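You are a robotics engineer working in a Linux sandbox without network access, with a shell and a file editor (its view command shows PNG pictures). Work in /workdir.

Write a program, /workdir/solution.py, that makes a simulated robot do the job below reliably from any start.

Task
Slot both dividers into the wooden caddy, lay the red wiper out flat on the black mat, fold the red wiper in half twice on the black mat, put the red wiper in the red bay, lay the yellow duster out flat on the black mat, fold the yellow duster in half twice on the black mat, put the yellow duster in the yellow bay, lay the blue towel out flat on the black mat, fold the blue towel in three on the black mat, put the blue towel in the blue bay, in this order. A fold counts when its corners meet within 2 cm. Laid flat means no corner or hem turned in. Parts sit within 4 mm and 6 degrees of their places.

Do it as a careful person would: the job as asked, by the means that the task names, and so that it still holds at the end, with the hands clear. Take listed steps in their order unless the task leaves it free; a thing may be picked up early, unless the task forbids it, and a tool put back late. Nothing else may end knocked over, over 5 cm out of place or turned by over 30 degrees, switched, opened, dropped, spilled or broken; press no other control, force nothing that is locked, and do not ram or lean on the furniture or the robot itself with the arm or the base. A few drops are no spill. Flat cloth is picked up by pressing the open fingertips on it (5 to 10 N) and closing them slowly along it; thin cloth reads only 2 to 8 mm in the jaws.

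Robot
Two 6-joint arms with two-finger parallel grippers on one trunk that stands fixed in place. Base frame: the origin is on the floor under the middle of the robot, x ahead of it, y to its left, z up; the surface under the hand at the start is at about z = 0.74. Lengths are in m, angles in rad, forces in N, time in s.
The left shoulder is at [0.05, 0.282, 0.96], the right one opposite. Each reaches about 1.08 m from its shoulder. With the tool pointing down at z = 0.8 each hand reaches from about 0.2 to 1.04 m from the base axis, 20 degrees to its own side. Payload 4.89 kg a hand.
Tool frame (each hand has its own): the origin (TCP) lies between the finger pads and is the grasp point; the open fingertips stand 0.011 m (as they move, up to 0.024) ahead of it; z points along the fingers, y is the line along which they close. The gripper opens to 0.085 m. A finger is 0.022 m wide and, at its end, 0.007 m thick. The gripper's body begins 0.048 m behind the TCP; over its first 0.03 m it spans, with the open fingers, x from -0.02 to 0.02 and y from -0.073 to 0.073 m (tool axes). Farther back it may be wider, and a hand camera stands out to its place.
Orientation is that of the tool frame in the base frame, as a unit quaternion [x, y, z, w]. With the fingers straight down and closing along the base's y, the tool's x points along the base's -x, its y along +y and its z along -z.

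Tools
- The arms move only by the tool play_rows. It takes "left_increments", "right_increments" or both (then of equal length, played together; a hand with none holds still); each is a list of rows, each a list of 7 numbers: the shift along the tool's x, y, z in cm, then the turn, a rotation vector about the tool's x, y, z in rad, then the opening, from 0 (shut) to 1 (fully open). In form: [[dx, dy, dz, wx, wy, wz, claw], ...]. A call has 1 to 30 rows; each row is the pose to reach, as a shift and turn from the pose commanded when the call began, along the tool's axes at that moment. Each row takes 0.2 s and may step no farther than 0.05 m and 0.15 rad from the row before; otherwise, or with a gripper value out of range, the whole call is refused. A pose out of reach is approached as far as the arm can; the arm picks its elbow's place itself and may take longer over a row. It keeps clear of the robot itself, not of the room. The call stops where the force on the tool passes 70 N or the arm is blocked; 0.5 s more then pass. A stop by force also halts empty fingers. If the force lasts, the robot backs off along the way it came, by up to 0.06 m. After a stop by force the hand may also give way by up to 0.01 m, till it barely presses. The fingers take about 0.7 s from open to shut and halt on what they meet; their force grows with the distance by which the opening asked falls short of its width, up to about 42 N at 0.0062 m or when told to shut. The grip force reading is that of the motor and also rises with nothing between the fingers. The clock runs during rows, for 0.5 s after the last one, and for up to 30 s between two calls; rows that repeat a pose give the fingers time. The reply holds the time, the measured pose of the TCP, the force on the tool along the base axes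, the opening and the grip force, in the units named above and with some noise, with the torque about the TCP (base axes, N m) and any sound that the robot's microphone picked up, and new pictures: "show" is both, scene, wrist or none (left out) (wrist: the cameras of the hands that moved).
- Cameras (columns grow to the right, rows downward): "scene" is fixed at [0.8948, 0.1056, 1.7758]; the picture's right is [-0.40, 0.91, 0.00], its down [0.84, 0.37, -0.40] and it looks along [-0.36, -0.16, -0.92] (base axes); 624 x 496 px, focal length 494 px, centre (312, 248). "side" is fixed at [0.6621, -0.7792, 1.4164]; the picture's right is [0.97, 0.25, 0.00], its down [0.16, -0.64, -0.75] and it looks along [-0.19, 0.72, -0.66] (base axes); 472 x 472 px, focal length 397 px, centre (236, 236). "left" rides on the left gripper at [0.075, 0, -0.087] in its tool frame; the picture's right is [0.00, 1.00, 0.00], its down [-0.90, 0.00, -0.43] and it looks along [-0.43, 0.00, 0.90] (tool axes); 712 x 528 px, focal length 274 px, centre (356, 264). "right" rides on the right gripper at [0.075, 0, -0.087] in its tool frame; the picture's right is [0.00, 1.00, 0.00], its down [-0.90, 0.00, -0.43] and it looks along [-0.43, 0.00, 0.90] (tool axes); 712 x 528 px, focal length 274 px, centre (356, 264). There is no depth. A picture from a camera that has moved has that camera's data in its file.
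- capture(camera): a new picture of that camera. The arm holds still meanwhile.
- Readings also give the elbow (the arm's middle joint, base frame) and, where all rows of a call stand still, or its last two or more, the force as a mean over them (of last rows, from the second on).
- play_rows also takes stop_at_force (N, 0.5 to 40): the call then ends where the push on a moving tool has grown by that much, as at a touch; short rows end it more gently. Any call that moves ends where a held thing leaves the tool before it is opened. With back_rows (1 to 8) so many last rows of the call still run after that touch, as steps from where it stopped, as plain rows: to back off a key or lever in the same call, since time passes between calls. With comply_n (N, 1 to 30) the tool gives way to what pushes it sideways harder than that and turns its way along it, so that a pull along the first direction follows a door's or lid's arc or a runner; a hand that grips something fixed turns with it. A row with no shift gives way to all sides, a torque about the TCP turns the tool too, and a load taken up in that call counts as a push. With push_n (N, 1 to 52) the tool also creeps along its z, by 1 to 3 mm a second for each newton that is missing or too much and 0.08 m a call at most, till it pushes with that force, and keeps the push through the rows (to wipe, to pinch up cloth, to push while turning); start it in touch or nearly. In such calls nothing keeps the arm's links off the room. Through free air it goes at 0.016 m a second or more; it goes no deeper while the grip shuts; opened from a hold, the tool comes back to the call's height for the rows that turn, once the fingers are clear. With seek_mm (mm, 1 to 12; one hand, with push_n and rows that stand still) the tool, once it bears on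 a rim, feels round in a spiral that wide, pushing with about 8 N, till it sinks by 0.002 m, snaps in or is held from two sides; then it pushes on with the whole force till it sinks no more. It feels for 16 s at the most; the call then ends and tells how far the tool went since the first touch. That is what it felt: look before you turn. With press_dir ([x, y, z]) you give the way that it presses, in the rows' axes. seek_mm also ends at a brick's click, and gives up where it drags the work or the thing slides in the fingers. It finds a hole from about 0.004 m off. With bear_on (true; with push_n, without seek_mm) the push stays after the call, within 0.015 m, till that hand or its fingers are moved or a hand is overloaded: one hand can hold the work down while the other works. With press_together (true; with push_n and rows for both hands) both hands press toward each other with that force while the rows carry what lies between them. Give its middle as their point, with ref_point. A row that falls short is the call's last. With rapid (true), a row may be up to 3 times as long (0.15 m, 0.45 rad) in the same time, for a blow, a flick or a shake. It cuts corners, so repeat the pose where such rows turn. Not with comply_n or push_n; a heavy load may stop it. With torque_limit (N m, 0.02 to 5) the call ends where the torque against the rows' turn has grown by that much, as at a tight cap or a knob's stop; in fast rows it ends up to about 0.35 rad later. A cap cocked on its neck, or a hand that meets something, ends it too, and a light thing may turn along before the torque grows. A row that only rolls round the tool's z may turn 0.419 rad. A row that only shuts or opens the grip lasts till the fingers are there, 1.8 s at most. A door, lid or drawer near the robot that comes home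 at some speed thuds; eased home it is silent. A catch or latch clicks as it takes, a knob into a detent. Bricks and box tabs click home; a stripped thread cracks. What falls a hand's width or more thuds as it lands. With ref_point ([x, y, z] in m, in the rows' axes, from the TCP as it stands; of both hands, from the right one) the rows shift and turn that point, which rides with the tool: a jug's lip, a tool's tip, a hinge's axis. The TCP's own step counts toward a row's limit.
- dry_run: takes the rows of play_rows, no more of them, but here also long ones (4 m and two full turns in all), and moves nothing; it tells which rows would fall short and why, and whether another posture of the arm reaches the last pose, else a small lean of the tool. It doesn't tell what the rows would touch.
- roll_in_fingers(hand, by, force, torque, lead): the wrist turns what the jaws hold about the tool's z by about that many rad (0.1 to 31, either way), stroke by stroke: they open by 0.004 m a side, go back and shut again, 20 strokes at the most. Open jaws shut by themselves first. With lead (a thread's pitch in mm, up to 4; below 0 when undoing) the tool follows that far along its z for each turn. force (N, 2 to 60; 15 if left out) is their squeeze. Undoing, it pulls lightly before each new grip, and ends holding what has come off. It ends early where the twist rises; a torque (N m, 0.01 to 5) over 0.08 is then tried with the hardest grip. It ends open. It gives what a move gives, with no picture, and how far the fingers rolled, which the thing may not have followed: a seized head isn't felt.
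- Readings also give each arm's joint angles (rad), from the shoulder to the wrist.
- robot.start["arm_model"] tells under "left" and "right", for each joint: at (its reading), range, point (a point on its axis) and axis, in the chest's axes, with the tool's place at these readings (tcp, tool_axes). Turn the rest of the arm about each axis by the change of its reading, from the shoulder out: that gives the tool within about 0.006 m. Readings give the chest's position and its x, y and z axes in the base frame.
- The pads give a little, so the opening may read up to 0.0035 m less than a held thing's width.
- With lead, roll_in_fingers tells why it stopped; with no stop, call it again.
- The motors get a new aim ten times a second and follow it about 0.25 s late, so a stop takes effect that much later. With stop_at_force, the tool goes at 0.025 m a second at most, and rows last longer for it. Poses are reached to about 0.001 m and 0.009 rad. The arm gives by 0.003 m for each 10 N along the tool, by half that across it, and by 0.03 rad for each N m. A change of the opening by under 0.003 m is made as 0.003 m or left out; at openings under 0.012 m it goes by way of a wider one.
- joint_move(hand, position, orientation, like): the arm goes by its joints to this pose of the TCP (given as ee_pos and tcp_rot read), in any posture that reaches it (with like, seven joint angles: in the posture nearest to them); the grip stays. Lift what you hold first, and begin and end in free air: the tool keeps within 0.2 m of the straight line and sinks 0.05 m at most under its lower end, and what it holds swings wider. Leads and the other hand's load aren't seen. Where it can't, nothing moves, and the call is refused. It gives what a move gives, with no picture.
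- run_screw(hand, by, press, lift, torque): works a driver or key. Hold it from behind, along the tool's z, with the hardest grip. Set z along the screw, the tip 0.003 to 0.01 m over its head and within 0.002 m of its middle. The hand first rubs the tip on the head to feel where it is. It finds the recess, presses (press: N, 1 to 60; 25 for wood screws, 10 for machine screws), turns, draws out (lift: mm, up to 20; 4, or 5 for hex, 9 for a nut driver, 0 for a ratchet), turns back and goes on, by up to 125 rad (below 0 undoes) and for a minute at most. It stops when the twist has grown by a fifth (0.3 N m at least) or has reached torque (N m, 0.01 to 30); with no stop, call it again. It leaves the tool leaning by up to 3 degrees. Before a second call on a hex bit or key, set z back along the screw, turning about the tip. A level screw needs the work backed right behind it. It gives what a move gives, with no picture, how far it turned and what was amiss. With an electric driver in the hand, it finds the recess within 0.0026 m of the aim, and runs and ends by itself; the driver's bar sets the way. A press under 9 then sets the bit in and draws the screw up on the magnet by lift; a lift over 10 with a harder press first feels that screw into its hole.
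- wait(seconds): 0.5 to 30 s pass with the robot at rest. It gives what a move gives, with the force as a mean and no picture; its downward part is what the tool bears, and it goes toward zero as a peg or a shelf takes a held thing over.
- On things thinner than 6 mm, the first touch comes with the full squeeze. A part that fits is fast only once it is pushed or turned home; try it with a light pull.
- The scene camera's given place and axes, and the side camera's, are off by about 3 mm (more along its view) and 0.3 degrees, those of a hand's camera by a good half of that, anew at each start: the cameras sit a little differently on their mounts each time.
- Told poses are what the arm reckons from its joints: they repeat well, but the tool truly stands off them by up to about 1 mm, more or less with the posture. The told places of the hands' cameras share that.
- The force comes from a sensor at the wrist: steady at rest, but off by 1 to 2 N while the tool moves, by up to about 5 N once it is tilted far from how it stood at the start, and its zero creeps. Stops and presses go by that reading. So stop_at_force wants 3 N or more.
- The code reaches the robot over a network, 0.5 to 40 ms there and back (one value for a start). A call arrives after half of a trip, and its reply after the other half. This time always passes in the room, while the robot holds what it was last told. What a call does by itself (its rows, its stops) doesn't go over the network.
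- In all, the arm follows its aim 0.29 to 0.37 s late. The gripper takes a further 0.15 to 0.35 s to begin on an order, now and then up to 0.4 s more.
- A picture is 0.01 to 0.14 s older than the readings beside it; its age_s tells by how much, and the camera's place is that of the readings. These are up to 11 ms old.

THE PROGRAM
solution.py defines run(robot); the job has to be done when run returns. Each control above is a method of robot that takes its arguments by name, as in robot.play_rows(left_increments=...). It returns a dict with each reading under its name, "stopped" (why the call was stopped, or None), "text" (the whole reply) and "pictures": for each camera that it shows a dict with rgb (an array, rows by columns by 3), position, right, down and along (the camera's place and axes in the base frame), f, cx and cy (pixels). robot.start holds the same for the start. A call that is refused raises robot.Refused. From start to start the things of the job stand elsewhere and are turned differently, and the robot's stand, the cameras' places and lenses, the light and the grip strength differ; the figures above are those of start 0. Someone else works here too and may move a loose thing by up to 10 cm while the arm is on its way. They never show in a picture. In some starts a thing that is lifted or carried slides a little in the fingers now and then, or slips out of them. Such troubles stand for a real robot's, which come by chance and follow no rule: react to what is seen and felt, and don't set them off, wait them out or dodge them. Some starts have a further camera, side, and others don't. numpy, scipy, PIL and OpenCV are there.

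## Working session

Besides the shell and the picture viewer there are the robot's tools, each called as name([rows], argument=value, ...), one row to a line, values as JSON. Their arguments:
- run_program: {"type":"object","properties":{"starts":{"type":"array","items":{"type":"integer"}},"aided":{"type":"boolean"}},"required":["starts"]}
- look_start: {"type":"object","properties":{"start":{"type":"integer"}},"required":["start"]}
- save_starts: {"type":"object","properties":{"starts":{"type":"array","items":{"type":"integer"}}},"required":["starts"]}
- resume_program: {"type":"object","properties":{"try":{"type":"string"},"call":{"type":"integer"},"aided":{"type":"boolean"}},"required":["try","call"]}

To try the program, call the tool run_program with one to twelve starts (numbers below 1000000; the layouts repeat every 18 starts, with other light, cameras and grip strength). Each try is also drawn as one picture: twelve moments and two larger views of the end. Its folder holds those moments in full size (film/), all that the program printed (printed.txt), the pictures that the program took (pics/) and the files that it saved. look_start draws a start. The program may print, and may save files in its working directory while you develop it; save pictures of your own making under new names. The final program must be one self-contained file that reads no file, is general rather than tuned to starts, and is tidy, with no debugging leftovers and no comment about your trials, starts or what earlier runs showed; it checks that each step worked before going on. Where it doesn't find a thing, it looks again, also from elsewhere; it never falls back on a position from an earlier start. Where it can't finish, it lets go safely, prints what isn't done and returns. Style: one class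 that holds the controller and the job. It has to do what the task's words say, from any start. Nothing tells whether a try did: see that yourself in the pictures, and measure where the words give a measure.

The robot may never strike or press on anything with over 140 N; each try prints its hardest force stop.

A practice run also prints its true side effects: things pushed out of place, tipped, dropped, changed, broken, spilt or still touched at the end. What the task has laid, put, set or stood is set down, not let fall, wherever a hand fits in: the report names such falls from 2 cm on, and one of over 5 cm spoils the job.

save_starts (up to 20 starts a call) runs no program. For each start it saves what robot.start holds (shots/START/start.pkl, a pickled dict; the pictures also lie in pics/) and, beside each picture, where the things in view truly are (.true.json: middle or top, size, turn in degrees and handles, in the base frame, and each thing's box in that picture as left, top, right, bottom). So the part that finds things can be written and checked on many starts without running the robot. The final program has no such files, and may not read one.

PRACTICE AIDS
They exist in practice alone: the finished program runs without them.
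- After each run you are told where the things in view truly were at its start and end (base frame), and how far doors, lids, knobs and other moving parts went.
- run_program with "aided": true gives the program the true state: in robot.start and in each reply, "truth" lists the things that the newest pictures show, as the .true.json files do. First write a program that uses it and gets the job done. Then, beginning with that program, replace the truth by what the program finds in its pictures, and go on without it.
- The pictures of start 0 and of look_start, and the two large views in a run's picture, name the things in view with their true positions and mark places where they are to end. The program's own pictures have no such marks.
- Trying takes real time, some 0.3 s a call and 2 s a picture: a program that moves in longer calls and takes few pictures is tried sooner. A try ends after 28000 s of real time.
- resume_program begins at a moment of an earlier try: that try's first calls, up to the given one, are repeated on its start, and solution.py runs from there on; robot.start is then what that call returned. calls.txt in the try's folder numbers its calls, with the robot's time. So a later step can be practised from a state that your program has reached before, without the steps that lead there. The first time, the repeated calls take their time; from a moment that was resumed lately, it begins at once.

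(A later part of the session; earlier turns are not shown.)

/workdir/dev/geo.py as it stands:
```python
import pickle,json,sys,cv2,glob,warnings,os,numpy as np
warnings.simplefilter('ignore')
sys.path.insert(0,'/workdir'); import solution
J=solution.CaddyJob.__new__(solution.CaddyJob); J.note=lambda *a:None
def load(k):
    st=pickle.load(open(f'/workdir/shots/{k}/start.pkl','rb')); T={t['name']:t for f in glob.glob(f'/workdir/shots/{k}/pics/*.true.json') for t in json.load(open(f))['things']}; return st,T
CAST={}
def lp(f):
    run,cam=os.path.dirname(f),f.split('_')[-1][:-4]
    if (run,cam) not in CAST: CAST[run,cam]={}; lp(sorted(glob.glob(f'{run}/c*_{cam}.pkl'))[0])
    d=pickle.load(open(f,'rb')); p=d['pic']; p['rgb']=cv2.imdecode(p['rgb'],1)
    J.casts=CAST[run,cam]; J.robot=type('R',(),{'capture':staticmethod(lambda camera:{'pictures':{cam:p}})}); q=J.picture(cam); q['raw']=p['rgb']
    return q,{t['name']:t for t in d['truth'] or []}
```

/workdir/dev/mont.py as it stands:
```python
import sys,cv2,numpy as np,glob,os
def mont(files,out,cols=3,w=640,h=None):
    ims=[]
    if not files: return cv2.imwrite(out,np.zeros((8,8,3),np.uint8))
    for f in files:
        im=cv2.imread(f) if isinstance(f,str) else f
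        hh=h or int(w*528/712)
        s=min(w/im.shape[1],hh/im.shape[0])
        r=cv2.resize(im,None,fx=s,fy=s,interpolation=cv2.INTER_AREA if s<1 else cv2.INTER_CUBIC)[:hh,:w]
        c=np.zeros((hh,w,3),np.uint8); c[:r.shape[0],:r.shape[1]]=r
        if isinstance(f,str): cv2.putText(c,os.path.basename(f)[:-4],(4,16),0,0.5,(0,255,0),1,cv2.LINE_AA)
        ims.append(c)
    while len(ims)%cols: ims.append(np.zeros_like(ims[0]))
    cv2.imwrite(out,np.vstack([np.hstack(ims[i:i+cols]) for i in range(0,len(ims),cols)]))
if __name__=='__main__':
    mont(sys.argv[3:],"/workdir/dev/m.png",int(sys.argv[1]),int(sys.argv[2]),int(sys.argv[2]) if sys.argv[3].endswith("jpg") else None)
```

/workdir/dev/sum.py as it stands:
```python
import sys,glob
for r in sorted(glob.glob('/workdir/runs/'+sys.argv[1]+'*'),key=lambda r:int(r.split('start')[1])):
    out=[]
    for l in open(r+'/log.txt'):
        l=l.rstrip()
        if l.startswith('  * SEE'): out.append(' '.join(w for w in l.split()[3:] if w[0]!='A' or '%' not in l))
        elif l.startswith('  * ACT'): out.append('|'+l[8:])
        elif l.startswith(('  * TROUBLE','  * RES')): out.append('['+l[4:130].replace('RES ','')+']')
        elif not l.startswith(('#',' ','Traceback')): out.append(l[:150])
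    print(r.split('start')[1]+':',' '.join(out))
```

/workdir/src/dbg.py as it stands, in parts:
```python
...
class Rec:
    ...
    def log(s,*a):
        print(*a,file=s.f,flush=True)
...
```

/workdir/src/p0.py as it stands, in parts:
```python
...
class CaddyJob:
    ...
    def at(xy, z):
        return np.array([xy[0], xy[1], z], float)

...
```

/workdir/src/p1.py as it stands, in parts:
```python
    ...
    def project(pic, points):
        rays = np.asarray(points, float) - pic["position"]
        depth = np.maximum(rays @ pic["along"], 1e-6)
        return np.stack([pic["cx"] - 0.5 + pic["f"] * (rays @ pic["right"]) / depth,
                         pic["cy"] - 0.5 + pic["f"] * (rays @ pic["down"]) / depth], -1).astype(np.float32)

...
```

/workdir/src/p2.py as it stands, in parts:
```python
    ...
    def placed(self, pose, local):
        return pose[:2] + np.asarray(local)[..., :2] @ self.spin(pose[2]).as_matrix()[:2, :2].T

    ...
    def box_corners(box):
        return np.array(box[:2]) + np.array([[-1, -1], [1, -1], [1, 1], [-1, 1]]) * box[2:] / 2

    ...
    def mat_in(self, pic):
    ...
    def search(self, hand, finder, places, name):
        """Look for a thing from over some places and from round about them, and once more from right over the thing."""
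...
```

```bash
cd /workdir; sed -n 1,125p src/p2.py; head -30 runs/111_start13/log.txt | cut -c1-160
```

```text
    # ------------------------------------------------------------------ finding the mat, the caddy and the dividers
    # Where a thing lies is given as (x, y, yaw).

    def placed(self, pose, local):
        return pose[:2] + np.asarray(local)[..., :2] @ self.spin(pose[2]).as_matrix()[:2, :2].T

    def local(self, pose, points):
        return (np.asarray(points)[..., :2] - pose[:2]) @ self.spin(pose[2]).as_matrix()[:2, :2]

    @staticmethod
    def box_corners(box):
        return np.array(box[:2]) + np.array([[-1, -1], [1, -1], [1, 1], [-1, 1]]) * box[2:] / 2

    def match_boxes(self, parts, centre, half, cell):
        """The pose at which boxes cover most of their masks, and how much they cover."""
        best = None, -1
        for yaw in np.radians(np.arange(-30, 31, 3)):
            score = 0
            for box, mask in parts:
                cells = self.placed(np.array([0, 0, yaw]), self.box_corners(box))[:, ::-1] / cell + 64
                stencil = cv2.fillConvexPoly(np.zeros((129, 129), np.float32), np.int32(cells * 16), 1, shift=4)
                score += cv2.filter2D(np.float32(mask), -1, stencil / stencil.sum(), borderType=cv2.BORDER_CONSTANT)
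            if score.max() > best[1]:
                best = np.r_[centre[:2] - half + cell * np.argwhere(score > score.max() - 0.005).mean(0), yaw], score.max()
        return best

    def fit_boxes(self, pic, pose, boxes, z, reaches):
        """Refine a pose so that the sides of its boxes lie on the edges in a picture. Append how much larger they look."""
        starts = np.vstack([self.box_corners(box) for box in boxes])
        sides = np.vstack([np.roll(self.box_corners(box), -1, 0) for box in boxes]) - starts
        marks = (starts[:, None] + sides[:, None] * np.linspace(0.08, 0.92, 96)[:, None]).reshape(-1, 2)
        pose, nadir = np.r_[pose, 0.0], pic["position"][:2]
        for reach in reaches:
            points = nadir + (1 + pose[3]) * (self.placed(pose, marks) - nadir)
            normals = np.repeat([self.toward(self.heading(side) + pose[2] + np.pi / 2) for side in sides], 96, 0)
            offsets = np.arange(-reach, reach, 0.0001)
            grid = points[:, None] + normals[:, None] * offsets[:, None]
            colours = self.sample(pic, np.dstack([grid, np.full(grid.shape[:2], z)])).reshape(-1, 8, len(offsets), 3)
            slopes = ndimage.gaussian_filter1d(colours.mean(1), 6, axis=1, order=1, mode="nearest")
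            misses = offsets[np.linalg.norm(slopes, axis=2).argmax(1)]
            points, normals = points.reshape(-1, 8, 2).mean(1), normals[::8]
            terms = np.c_[normals, np.sum(self.left_of((points - pose[:2]).T).T * normals, 1),
                          np.sum((points - nadir) * normals, 1)]
            change = np.zeros(4)
            for spread in np.geomspace(reach, 0.0005, 6):
                weights = 1 / (1 + ((misses - terms @ change) / spread) ** 2)
                change = np.linalg.lstsq(terms * weights[:, None], misses * weights, rcond=None)[0]
            pose += change
        return pose

    def mat_in(self, pic):
        centre = self.at(pic["position"], TABLE + MAT_THICKNESS)
        _, saturation, value = self.shades(self.top_view(pic, centre, 0.6, 0.004))
        light = np.percentile(value[(saturation < 0.25) & (value > 0)], 80)
        dark = (saturation < 0.25) & (value < 0.66 * light) & (value > 0)
        box = (0, 0, MAT_SIZE, MAT_SIZE)
        pose, score = self.match_boxes([(box, 4.0 * dark), ((0, 0, 0.37, 0.37), -3.77 * dark)], centre, 0.6, 0.004)
        self.score = score  #D
        return self.fit_boxes(pic, pose, [box], centre[2], (0.012, 0.005)) if score > 0.75 else None

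    def caddy_in(self, pic):
        centre = self.at(pic["position"], FLOOR)
        view = self.top_view(pic, centre, 0.6, 0.004)
        pose, score = self.match_boxes([(box, self.colour_mask(view, colour, 0.33) / 3) for colour, box in PATCHES.items()],
                                       centre, 0.6, 0.004)
        self.score = score  #D
        return self.fit_boxes(pic, pose, PATCHES.values(), FLOOR, (0.009, 0.004, 0.003)) if score > 0.65 else None

    def look_from(self, hand, point, z, yaw=0.0):
        self.move({hand: [self.at(self.pos[hand], max(self.pos[hand][2], TABLE + 0.12)),
                          *[(self.nearest(hand, self.at(point, z)), self.down(yaw), JAW)] * 3]}, **BRISK)
        return self.picture(hand)

    def search(self, hand, finder, places, name):
        """Look for a thing from over some places and from round about them, and once more from right over the thing."""
        for shift, place in itertools.product(((0, 0), (0.12, 0), (0, -0.12), (0, 0.12), (-0.08, 0)), places):
            pose = finder(self.look_from(hand, place[:2] + np.array(shift), TABLE + 0.33))
            if pose is not None and self.distance(pose, self.pos[hand]) > 0.04:
                pose = finder(self.look_from(hand, pose, TABLE + 0.33))
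            if pose is not None:
                return pose
        raise RuntimeError(f"the {name} is not in sight")

    def find_mat(self):
        self.move({"right": [(np.array([0.45, -0.4, TABLE + 0.3]), self.down(), JAW)]}, **BRISK)
        self.mat = self.at(self.search("left", self.mat_in, [(0.45, 0.05)], "black mat"), TABLE + MAT_THICKNESS)
        for hand in HANDS:
            self.calibrate(hand)

    def calibrate(self, hand):
        """Measure how a hand's camera sits on its mount, by how the mat looks in two opposite views."""
        self.mounts.pop(hand, None)
        self.move({OTHER[hand]: [self.aside(OTHER[hand])]}, **BRISK)
        first, second = (self.mat_in(self.look_from(hand, self.mat, TABLE + 0.23, way * np.pi / 2)) for way in (1, -1))
        if first is not None and second is not None and self.distance(first, second) < 0.015:
            sunk = (first[3] + second[3]) / 2 * (0.23 + 0.087 - MAT_THICKNESS)
            self.mounts[hand] = self.rot[hand].inv().apply(self.at((first - second)[:2] / 2, -sunk))
            self.note('MOUNT', hand, self.mounts[hand], first, second)  #D

    def find_caddy(self):
        self.move({hand: [self.aside(hand)] for hand in HANDS}, **BRISK)
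        self.caddy = self.search("right", self.caddy_in, [self.pos["right"] if self.caddy is None else self.caddy], "caddy")

    def gauge_caddy(self):
        """Measure where the caddy is from opposite views, in which the errors of the camera's mount cancel."""
        told, seen = [], []
        for along, way in ((-0.09, 1), (0.09, 1), (0.09, -1), (-0.09, -1)):
            pic = self.look_from("right", self.placed(self.caddy, (along, 0)), TABLE + 0.23, self.caddy[2] + way * np.pi / 2)
            pose = self.caddy_in(pic)
            if pose is None or self.distance(pose, self.caddy) > 0.012:
                raise RuntimeError("the caddy has moved")
            self.note('CADDY', pose)  #D
            told.append(pic["position"][:2])
            seen.append(self.local(pose, told[-1]))
        yaw = self.heading([-1, 1, 1, -1] @ np.array(told)) - self.heading([-1, 1, 1, -1] @ np.array(seen))
        self.caddy = np.r_[self.placed(np.r_[np.mean(told, 0), yaw], -np.mean(seen, 0)), yaw]

    def dark_wood(self, view):
        hue, saturation, _ = self.shades(view)
        return np.uint8((np.abs(hue - 21) < 9) & (np.abs(saturation - 0.35) < 0.17))

    @staticmethod
    def wider_than(mask, cells):
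        disc = cv2.getStructuringElement(cv2.MORPH_ELLIPSE, (cells, cells))
        return cv2.morphologyEx(cv2.medianBlur(mask, 5), cv2.MORPH_OPEN, disc)
#1 1.6 {'rapid': True} | R [0.4497,-0.3989,1.0397] F[0.4,-0.1,-0.3] o85.3
#2 3.9 {'rapid': True} | L [0.4494,0.0497,1.0704] F[0.2,0.4,0.2] o85.3
#3 3.9 capture{'camera': 'left'}
#4 6.1 {'rapid': True} | L [0.4601,0.128,1.0701] F[-0.2,-0.6,-0.2] o85.3
#5 6.1 capture{'camera': 'left'}
#6 7.9 {'rapid': True} | R [0.4905,-0.2519,1.0135] F[-0.2,-0.3,-0.1] o85.3
#7 10.4 {'rapid': True} | L [0.4608,0.1278,0.9699] F[0.1,-0.3,-0.2] o85.3
#8 10.4 capture{'camera': 'left'}
#9 14.3 {'rapid': True} | L [0.4607,0.1277,0.97] F[0.5,0.0,0.2] o85.3
#10 14.3 capture{'camera': 'left'}
  * MOUNT left [-0.0006, -0.0013, -0.0059] [0.4604, 0.1255, 0.002, -0.0185] [0.4631, 0.1268, 0.0011, -0.019]
#11 16.7 {'rapid': True} | L [0.4903,0.5075,1.014] F[0.5,-0.3,0.3] o85.3
#12 19.2 {'rapid': True} | R [0.4602,0.1275,0.9702] F[-0.2,-0.3,-0.2] o85.3
#13 19.2 capture{'camera': 'right'}
#14 23.1 {'rapid': True} | R [0.4605,0.1275,0.9705] F[-0.4,-0.2,-0.5] o85.3
#15 23.1 capture{'camera': 'right'}
  * MOUNT right [-0.0067, -0.0007, -0.0017] [0.4603, 0.1137, 0.0036, -0.0046] [0.4617, 0.1272, 0.0031, -0.0062]
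#16 25.5 {'rapid': True} | L [0.4905,0.5072,1.0141] F[0.2,-0.4,-0.4] o85.3 | R [0.4898,-0.2522,1.0136] F[0.3,0.2,0.0] o85.3
#17 27.0 {'rapid': True} | R [0.4906,-0.2525,1.07] F[0.0,0.1,-0.7] o85.3
#18 27.0 capture{'camera': 'right'}
#19 29.1 {'rapid': True} | R [0.52,-0.2245,1.0702] F[-0.9,-0.3,-0.6] o85.3
#20 29.1 capture{'camera': 'right'}
#21 30.6 {'rapid': True} | L [0.4904,0.5075,1.014] F[-0.2,-0.1,-0.1] o85.3 | R [0.4906,-0.2519,1.0146] F[0.1,0.1,0.4] o85.3
#22 32.1 {'rapid': True} | R [0.5195,-0.2244,1.0702] F[-0.1,0.0,-0.5] o85.3
#23 32.1 capture{'camera': 'right'}
#24 35.3 {'rapid': True} | R [0.4304,-0.2253,0.9701] F[0.4,0.4,0.0] o85.3
#25 35.3 capture{'camera': 'right'}
  * CADDY [0.5156, -0.2203, 0.0048, 0.0077]
#26 37.6 {'rapid': True} | R [0.6102,-0.2242,0.97] F[-0.2,0.3,-0.1] o85.3
#27 37.6 capture{'camera': 'right'}
```

```bash
cd /workdir; cat src/p1.py; python3 - <<'E'
import sys; sys.path.insert(0,'dev')
from geo import *; from mont import mont
J.mounts={}
ims=[]
for f in ('c013_right','c015_right','c008_left'):
    p,T=lp(f'runs/111_start13/{f}.pkl'); pose=J.mat_in(p); im=p['raw'][...,::-1].copy()
    for c in J.placed(pose,J.box_corners((0,0,.33,.33))): cv2.circle(im,tuple(J.project(p,J.at(c,.744)).astype(int).tolist()),4,(0,255,0),-1)
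    print(pose,J.score); ims.append(im)
mont(ims,'dev/m.png',3,600)
E
```

```text
    # ------------------------------------------------------------------ seeing

    def picture(self, camera):
        """A new picture, freed of the mount's error and of the colour cast that the grey table first had."""
        pic = self.robot.capture(camera=camera)["pictures"][camera]
        pic = dict(pic, rgb=np.float32(pic["rgb"]) / 255)
        if camera in self.mounts:
            pic["position"] = pic["position"] + self.rot[camera].apply(self.mounts[camera])
        if camera not in self.casts:
            pixels, cast = self.top_view(pic, np.array([0.62, 0, TABLE]), 0.28, 0.004).reshape(-1, 3), 1
            for _ in range(2):
                grey = pixels[(pixels / cast).min(1) > np.maximum(0.2, 0.72 * (pixels / cast).max(1))]
                if len(grey):
                    cast = np.median(grey[grey[:, 1] > 0.7 * np.percentile(grey[:, 1], 90)], axis=0)
                    cast /= cast.mean()
            self.casts[camera] = cast
        return dict(pic, rgb=pic["rgb"] / self.casts[camera])

    @staticmethod
    def project(pic, points):
        rays = np.asarray(points, float) - pic["position"]
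        depth = np.maximum(rays @ pic["along"], 1e-6)
        return np.stack([pic["cx"] - 0.5 + pic["f"] * (rays @ pic["right"]) / depth,
                         pic["cy"] - 0.5 + pic["f"] * (rays @ pic["down"]) / depth], -1).astype(np.float32)

    def sample(self, pic, points):
        """The colours (0 to 1) that a picture shows at a grid of points in space."""
        return cv2.remap(pic["rgb"], self.project(pic, points), None, cv2.INTER_LINEAR)

    def top_view(self, pic, centre, half, cell=0.001):
        """The level square around centre as seen from above; rows run along x and columns along y."""
        ticks = np.arange(-half, half + cell / 2, cell)
        return self.sample(pic, centre + np.stack(np.broadcast_arrays(ticks[:, None], ticks[None, :], 0), -1))

    @staticmethod
    def shades(view):
        """Hue, saturation and value of a view."""
        return cv2.split(cv2.cvtColor(cv2.GaussianBlur(view, (0, 0), 0.8), cv2.COLOR_RGB2HSV))

    def colour_mask(self, view, colour, least=None):
        hue, saturation, value = self.shades(view)
        middle, spread, usual = COLOURS[colour]
        return (np.abs(self.wrap(hue - middle, 360)) < spread) & (saturation > (least or usual)) & (value * saturation > 0.04)

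    @staticmethod
    def area(outline):
        following = np.roll(outline, -1, 0)
        return 0.5 * float(np.sum(outline[:, 0] * following[:, 1] - outline[:, 1] * following[:, 0]))

    def outlines(self, mask, centre, half, cell=0.001, least=0.002):
        """The blobs of a top view, largest first, each as an anticlockwise ring of points 1 mm apart."""
        mask = cv2.morphologyEx(mask.astype(np.uint8), cv2.MORPH_CLOSE, np.ones((3, 3), np.uint8))
        found = []
        for contour in cv2.findContours(mask, cv2.RETR_EXTERNAL, cv2.CHAIN_APPROX_NONE)[0]:
            if cv2.contourArea(contour) * cell ** 2 > least:
                ring = ndimage.gaussian_filter1d(contour[:, 0, ::-1] * cell + centre[:2] - half, 1, axis=0, mode="wrap")
                ring = np.vstack([ring, ring[:1]])
                run = np.r_[0, np.cumsum(np.linalg.norm(np.diff(ring, axis=0), axis=1))]
                ring = np.stack([np.interp(np.arange(0, run[-1], 0.001), run, column) for column in ring.T], 1)
                found.append(ring if self.area(ring) > 0 else ring[::-1])
        return sorted(found, key=self.area, reverse=True)

    @staticmethod
    def fit_line(points):
        """A point on the line through the points, and its direction from the first to the last."""
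        middle = points.mean(0)
        direction = np.linalg.svd(points - middle, full_matrices=False)[2][0]
        return middle, direction * np.sign(direction @ (points[-1] - points[0]) + 1e-12)

    @staticmethod
    def crossing(first, second):
        (p, u), (q, v) = first, second
        return p + u * np.linalg.lstsq(np.stack([u, -v], 1), q - p, rcond=None)[0][0]

    def fit_quad(self, outline):
        """The corners, anticlockwise, at which the four main sides of an outline would meet."""
        quad = cv2.boxPoints(cv2.minAreaRect((outline * 1000).astype(np.float32))).astype(float) / 1000
        quad = quad if self.area(quad) > 0 else quad[::-1]
        for band in (0.03, 0.008):
            lines = []
            for start, end in zip(quad, np.roll(quad, -1, 0)):
                along = self.unit(end - start)
                share = (outline - start) @ along / max(self.distance(start, end), 1e-6)
                near = (np.abs(share - 0.5) < 0.38) & (np.abs((outline - start) @ self.left_of(along)) < band)
                points = outline[near][np.argsort(share[near])]
                lines.append(self.fit_line(points) if len(points) > 20 else (start, along))
            quad = np.array([self.crossing(lines[i - 1], lines[i]) for i in range(4)])
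        return quad

    def facing(self, quad, heading):
        """A quad's corners, anticlockwise, such that its first side is the one that faces that heading."""
        outward = [self.unit(quad[i] + quad[(i + 1) % 4] - 2 * quad.mean(0)) @ self.toward(heading) for i in range(4)]
        return np.roll(quad, -int(np.argmax(outward)), 0)

    def straight_run(self, points):
        """How far a row of points runs on straight from its first one."""
        for count in range(12, len(points), 3):
            normal = self.left_of(self.unit(points[count] - points[0]))
            if np.abs((points[:count] - points[0]) @ normal).max() > 0.002 + 0.00003 * count:
                return count / 1000
        return len(points) / 1000

    def corners(self, outline):
        """The points of a cloth's outline. Their doubt is near 0 where they look like a corner lying free."""
        before, after = outline - np.roll(outline, 10, 0), np.roll(outline, -10, 0) - outline
        bend = np.arctan2(before[:, 0] * after[:, 1] - before[:, 1] * after[:, 0], np.sum(before * after, 1))
        found = []
        for index in np.flatnonzero((bend > 0.6) & (bend == ndimage.maximum_filter1d(bend, 21, mode="wrap"))):
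            arms = [outline[(index + way * np.arange(3, len(outline) // 2)) % len(outline)] for way in (1, -1)]
            runs = [self.straight_run(arm) for arm in arms]
            lines = [self.fit_line(arm[1:int(1000 * np.clip(run - 0.005, 0.022, 0.045))]) for arm, run in zip(arms, runs)]
            sides = [direction for _, direction in lines]
            angle = np.degrees(np.arccos(np.clip(sides[0] @ sides[1], -1, 1)))
            blunt = self.distance(self.crossing(*lines), outline[index])
            doubt = (abs(angle - 89) / 12 + min(max(blunt - 0.002, 0) / 0.003, 2)
                     + sum(max(0.06 - run, 0) / 0.025 for run in runs))
            found.append(dict(index=index, point=outline[index], sides=sides, runs=runs, angle=angle, doubt=doubt))
        return found

    def cloth_outline(self, pic, colour, around, half=0.33):
        """The outline of the cloth nearest to a place, or None. The caddy, trays and what is off the table are left out."""
        centre, cell = self.at(around, self.mat[2] + 0.002), half / 330
        view = self.top_view(pic, centre, half, cell)
        mask = np.uint8(self.colour_mask(view, colour))
        mask[:max(0, int((self.mat[0] - MAT_SIZE / 2 - 0.06 - centre[0] + half) / cell))] = 0
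        self.blank(mask, pic, centre, cell, np.add(CADDY, (0, 0, 0.01, 0.01)), (TABLE, RIM))
        found = []
        for outline in self.outlines(mask, centre, half, cell, least=0.004):
            boxy = self.area(outline) > 0.85 * np.prod(cv2.minAreaRect(np.float32(outline))[1])
            if self.area(outline) < 0.09 and not (boxy and self.distance(outline.mean(0), self.mat) > 0.36):
                found.append(outline)
        self.view = view, centre[:2] - half, pic  #D
        return min(found, key=lambda outline: self.distance(outline.mean(0), around), default=None)

    def blank(self, mask, pic, centre, cell, box, heights):
        """Clear what a box of the caddy covers in the mask of a top view."""
        eye = pic["position"]
        corners = np.vstack([eye[:2] + (self.placed(self.caddy, self.box_corners(box)) - eye[:2])
                             * (eye[2] - centre[2]) / (eye[2] - z) for z in heights])
        cells = (corners - centre[:2])[:, ::-1] / cell + len(mask) / 2
        cv2.fillConvexPoly(mask, cv2.convexHull(np.int32(cells)), 0)

    def look_at_cloth(self, colour, eye=(0, 0, 0.32)):
        """Find a cloth, look straight down on it with the left hand and return its outline."""
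        for shift in ((0, 0), (0.25, 0), (0.1, 0.3), (0.3, 0.3), (0.25, -0.15)):
            around = self.mat[:2] + shift
            for _ in range(3):
                pos = self.at(around, TABLE) + (eye if self.distance(around, self.mat) < 0.15 else UP * 0.26)
                self.move({"left": [(self.nearest("left", pos), self.down(), JAW)] * 3, "right": [self.aside("right")]}, **BRISK)
                pic = self.picture("left")
                outline = self.cloth_outline(pic, colour, self.mat, 0.66)
                if outline is not None:
                    outline = self.cloth_outline(pic, colour, outline.mean(0))
                if outline is None:
                    break
                if self.distance(outline.mean(0), around) < 0.12:
                    self.draw(outline, colour)  #D
                    return outline
                around = outline.mean(0)
        raise RuntimeError(f"the {colour} cloth is not in sight")

[ 0.46028715  0.11370773  0.00357833 -0.00461256] 0.79094934
[ 0.46166704  0.12720648  0.00313687 -0.00624399] 0.8030472
[ 0.46041871  0.12550936  0.0019545  -0.01847872] 0.78144526
```

View /workdir/dev/m.png

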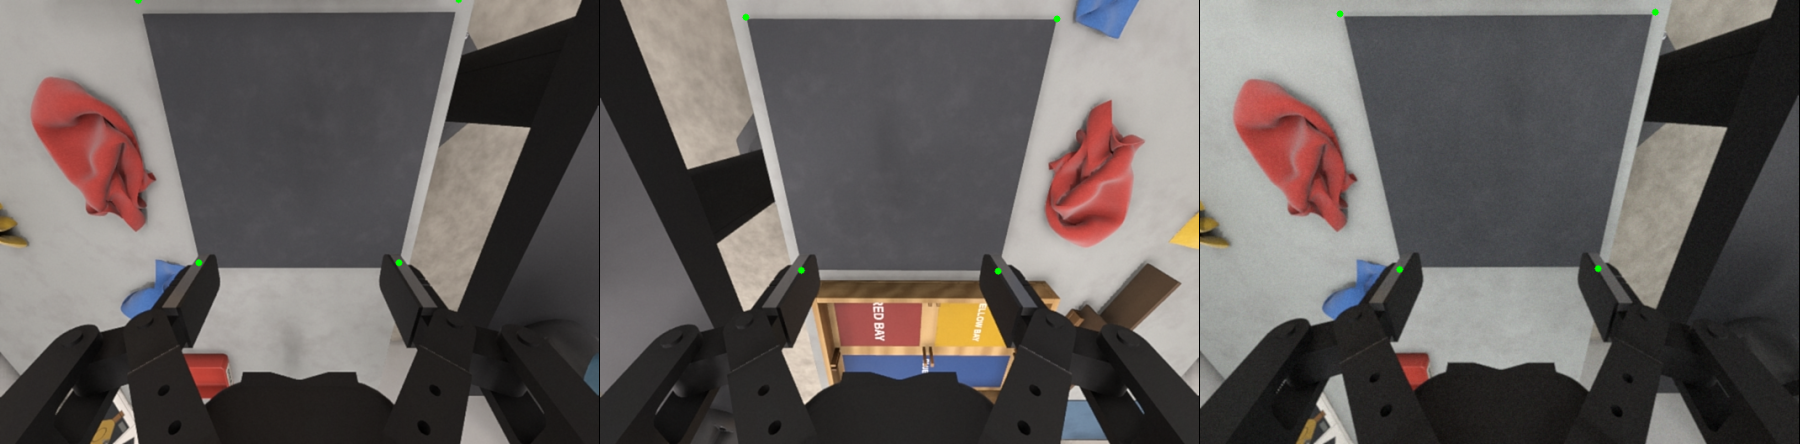

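```bash
cd /workdir; for r in 077 078 102 111; do python3 dev/sum.py $r; done | python3 -c "
import sys,re
W=[];F=[];P=[]
for l in sys.stdin:
    l=re.sub(r'\[TROUBLE[^\]]*\]','',l)
    W+=re.findall(r'(\d+)% ((?:\|W )+)\s*!? ?(\d+)%',l); F+=re.findall(r'(?=(\d\d)% \|F [^|%]*?(\d+)%)',l); P+=re.findall(r'(?=(\d\d)% \|P [^|%]*?(\d+)%)',l)
print('W',[(a,len(b)//3,c) for a,b,c in W]); print('F',F); print('P',' '.join(a+'>'+b for a,b in sorted(P)))
" | tr -d "'"; python3 - <<'E'
import sys,re; sys.path.insert(0,'dev')
from geo import *
for k in (1,3,5,10,14):
    L=open(f'runs/111_start{k}/log.txt').read().split('\n')
    for i,l in enumerate(L):
        if 'FOLD BAY' in l and '=' in l:
            js=[j for j in range(i-16,i) if 'FOLD air' in L[j]]; j=js[-1]
            n=int(L[j-1].split()[0][1:]); T={t['name']:t for t in pickle.load(open(glob.glob(f'runs/111_start{k}/c{n:03d}_*.pkl')[0],'rb'))['truth']}
            R=[x for x in L[j-4:j] if '| R' in x][-1]; tcp=np.array(eval(re.search(r'R (\[[^\]]*\])',R)[1]))
            t=max((T[n] for n in ('red wiper','yellow duster') if n in T),key=lambda t:t['top_z'])
            print(k,t['name'],np.int32((np.array(t['own_corners'])-[tcp[0]-.0104+.02,tcp[1],.744])*1000).tolist())
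            if k in(10,): print('\n'.join(x[:120] for x in L[j-9:i] if x[0]=='#'))
E
```

```text
W [(95, 1, 41), (92, 1, 98), (90, 2, 91), (94, 1, 95), (82, 2, 31), (83, 2, 81), (90, 1, 96), (95, 1, 43), (87, 2, 82), (92, 1, 33), (84, 6, 77), (91, 1, 41), (95, 1, 97), (79, 4, 84), (84, 1, 84), (87, 5, 85), (87, 4, 88), (83, 7, 79), (89, 1, 89), (79, 4, 82), (88, 1, 84), (82, 2, 87)]
F [(00, 80), (81, 58), (82, 43), (77, 77), (84, 60), (79, 78), (89, 79), (87, 76)]
P 00>98 37>59 43>51 45>40 46>55 47>45 47>48 47>51 48>41 48>50 49>50 50>48 50>49 51>47 51>51 51>53 52>46 53>51 55>54 55>58 59>97 64>99 66>72 66>94 66>95 67>97 68>90 68>97 69>86 70>77 70>84 72>96 72>97 74>85 74>87 75>93 75>95 76>81 76>85 76>95 77>97 77>97 78>97 79>82 79>83 80>100 80>91 80>97 81>97 82>97 82>98 84>97 84>98 85>95 86>95 86>99 86>99 88>92 89>87 90>86 91>86 95>91 95>95 95>97 98>86 98>98 98>98 99>97 99>99
1 red wiper [[-45, -50, 15], [-36, -30, 30], [0, -54, 39], [-46, -51, 26]]
3 red wiper [[-3, -49, 42], [-57, -52, 28], [-49, -57, 19], [-10, -53, 41]]
3 yellow duster [[4, -38, 23], [-11, -55, 15], [-24, -57, 19], [-24, -60, 25]]
5 red wiper [[-3, -48, 50], [-30, -52, 16], [-41, -58, 18], [-57, -53, 29]]
10 red wiper [[20, -39, 36], [-17, -45, 13], [-26, -53, 17], [-34, -51, 22]]
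#221 363.8 capture{'camera': 'right'}
#222 366.5 {'rapid': True} | L [0.4914,0.4557,1.013] F[0.3,-0.2,-0.1] o85.1 | R [0.5707,0.0745,0.8785] F[0.1,-1.0,-0.3] 
#223 369.3  | R [0.5711,0.0744,0.7732] F[0.8,-1.1,0.3] o18.4
#224 370.5  | R [0.5712,0.0744,0.7732] F[0.2,-1.3,0.6] o18.4
#225 373.1  | R [0.5713,0.0744,0.7735] F[0.2,-1.6,1.2] o3.5
#226 373.9  | R [0.5712,0.0743,0.7932] F[-0.2,-0.9,0.1] o3.5
#227 376.3  | R [0.4713,0.0713,0.9443] F[0.6,0.7,-1.3] o3.5
#228 379.9  | R [0.3266,-0.2081,0.9033] F[0.6,-0.8,0.2] o3.5
#229 379.9 capture{'camera': 'left'}
#230 382.8  | R [0.4811,-0.2079,0.7782] F[-4.6,-0.8,7.3] o3.5
#231 382.8 capture{'camera': 'left'}
#232 385.9  | R [0.4919,-0.2081,0.8318] F[0.1,-0.8,-0.9] o16.8
#233 387.9  | R [0.4912,-0.2883,0.8846] F[0.1,0.4,0.1] o33.6
#234 388.7 {'rapid': True} | L [0.4912,0.4557,1.0132] F[0.6,-0.6,0.0] o85.1
#235 392.3 {'rapid': True} | R [0.4245,-0.2692,1.038] F[0.4,-0.3,-1.4] o85.1
#236 392.3 capture{'camera': 'right'}
14 red wiper [[4, -51, 44], [-4, -46, 42], [-26, -47, 16], [-39, -49, 23]]
```

```bash
cd /workdir/runs; python3 ../dev/mont.py 6 310 111_start1/p*[0-9].jpg 111_start3/p*[0-9].jpg 111_start5/p*[0-9].jpg 111_start10/p*[0-9].jpg 111_start14/p*[0-9].jpg 111_start1/f260.jpg 111_start3/f307.jpg 111_start3/f440.jpg 111_start5/f275.jpg 111_start10/f236.jpg $(ls 111_start14/f4*.jpg | tail -1) 111_start7/f206.jpg 111_start8/f217.jpg 111_start17/f193.jpg $(ls 111_start14/f2*.jpg | tail -1) 111_start1/f238.jpg 111_start3/f285.jpg
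```

```text
(no output)
```

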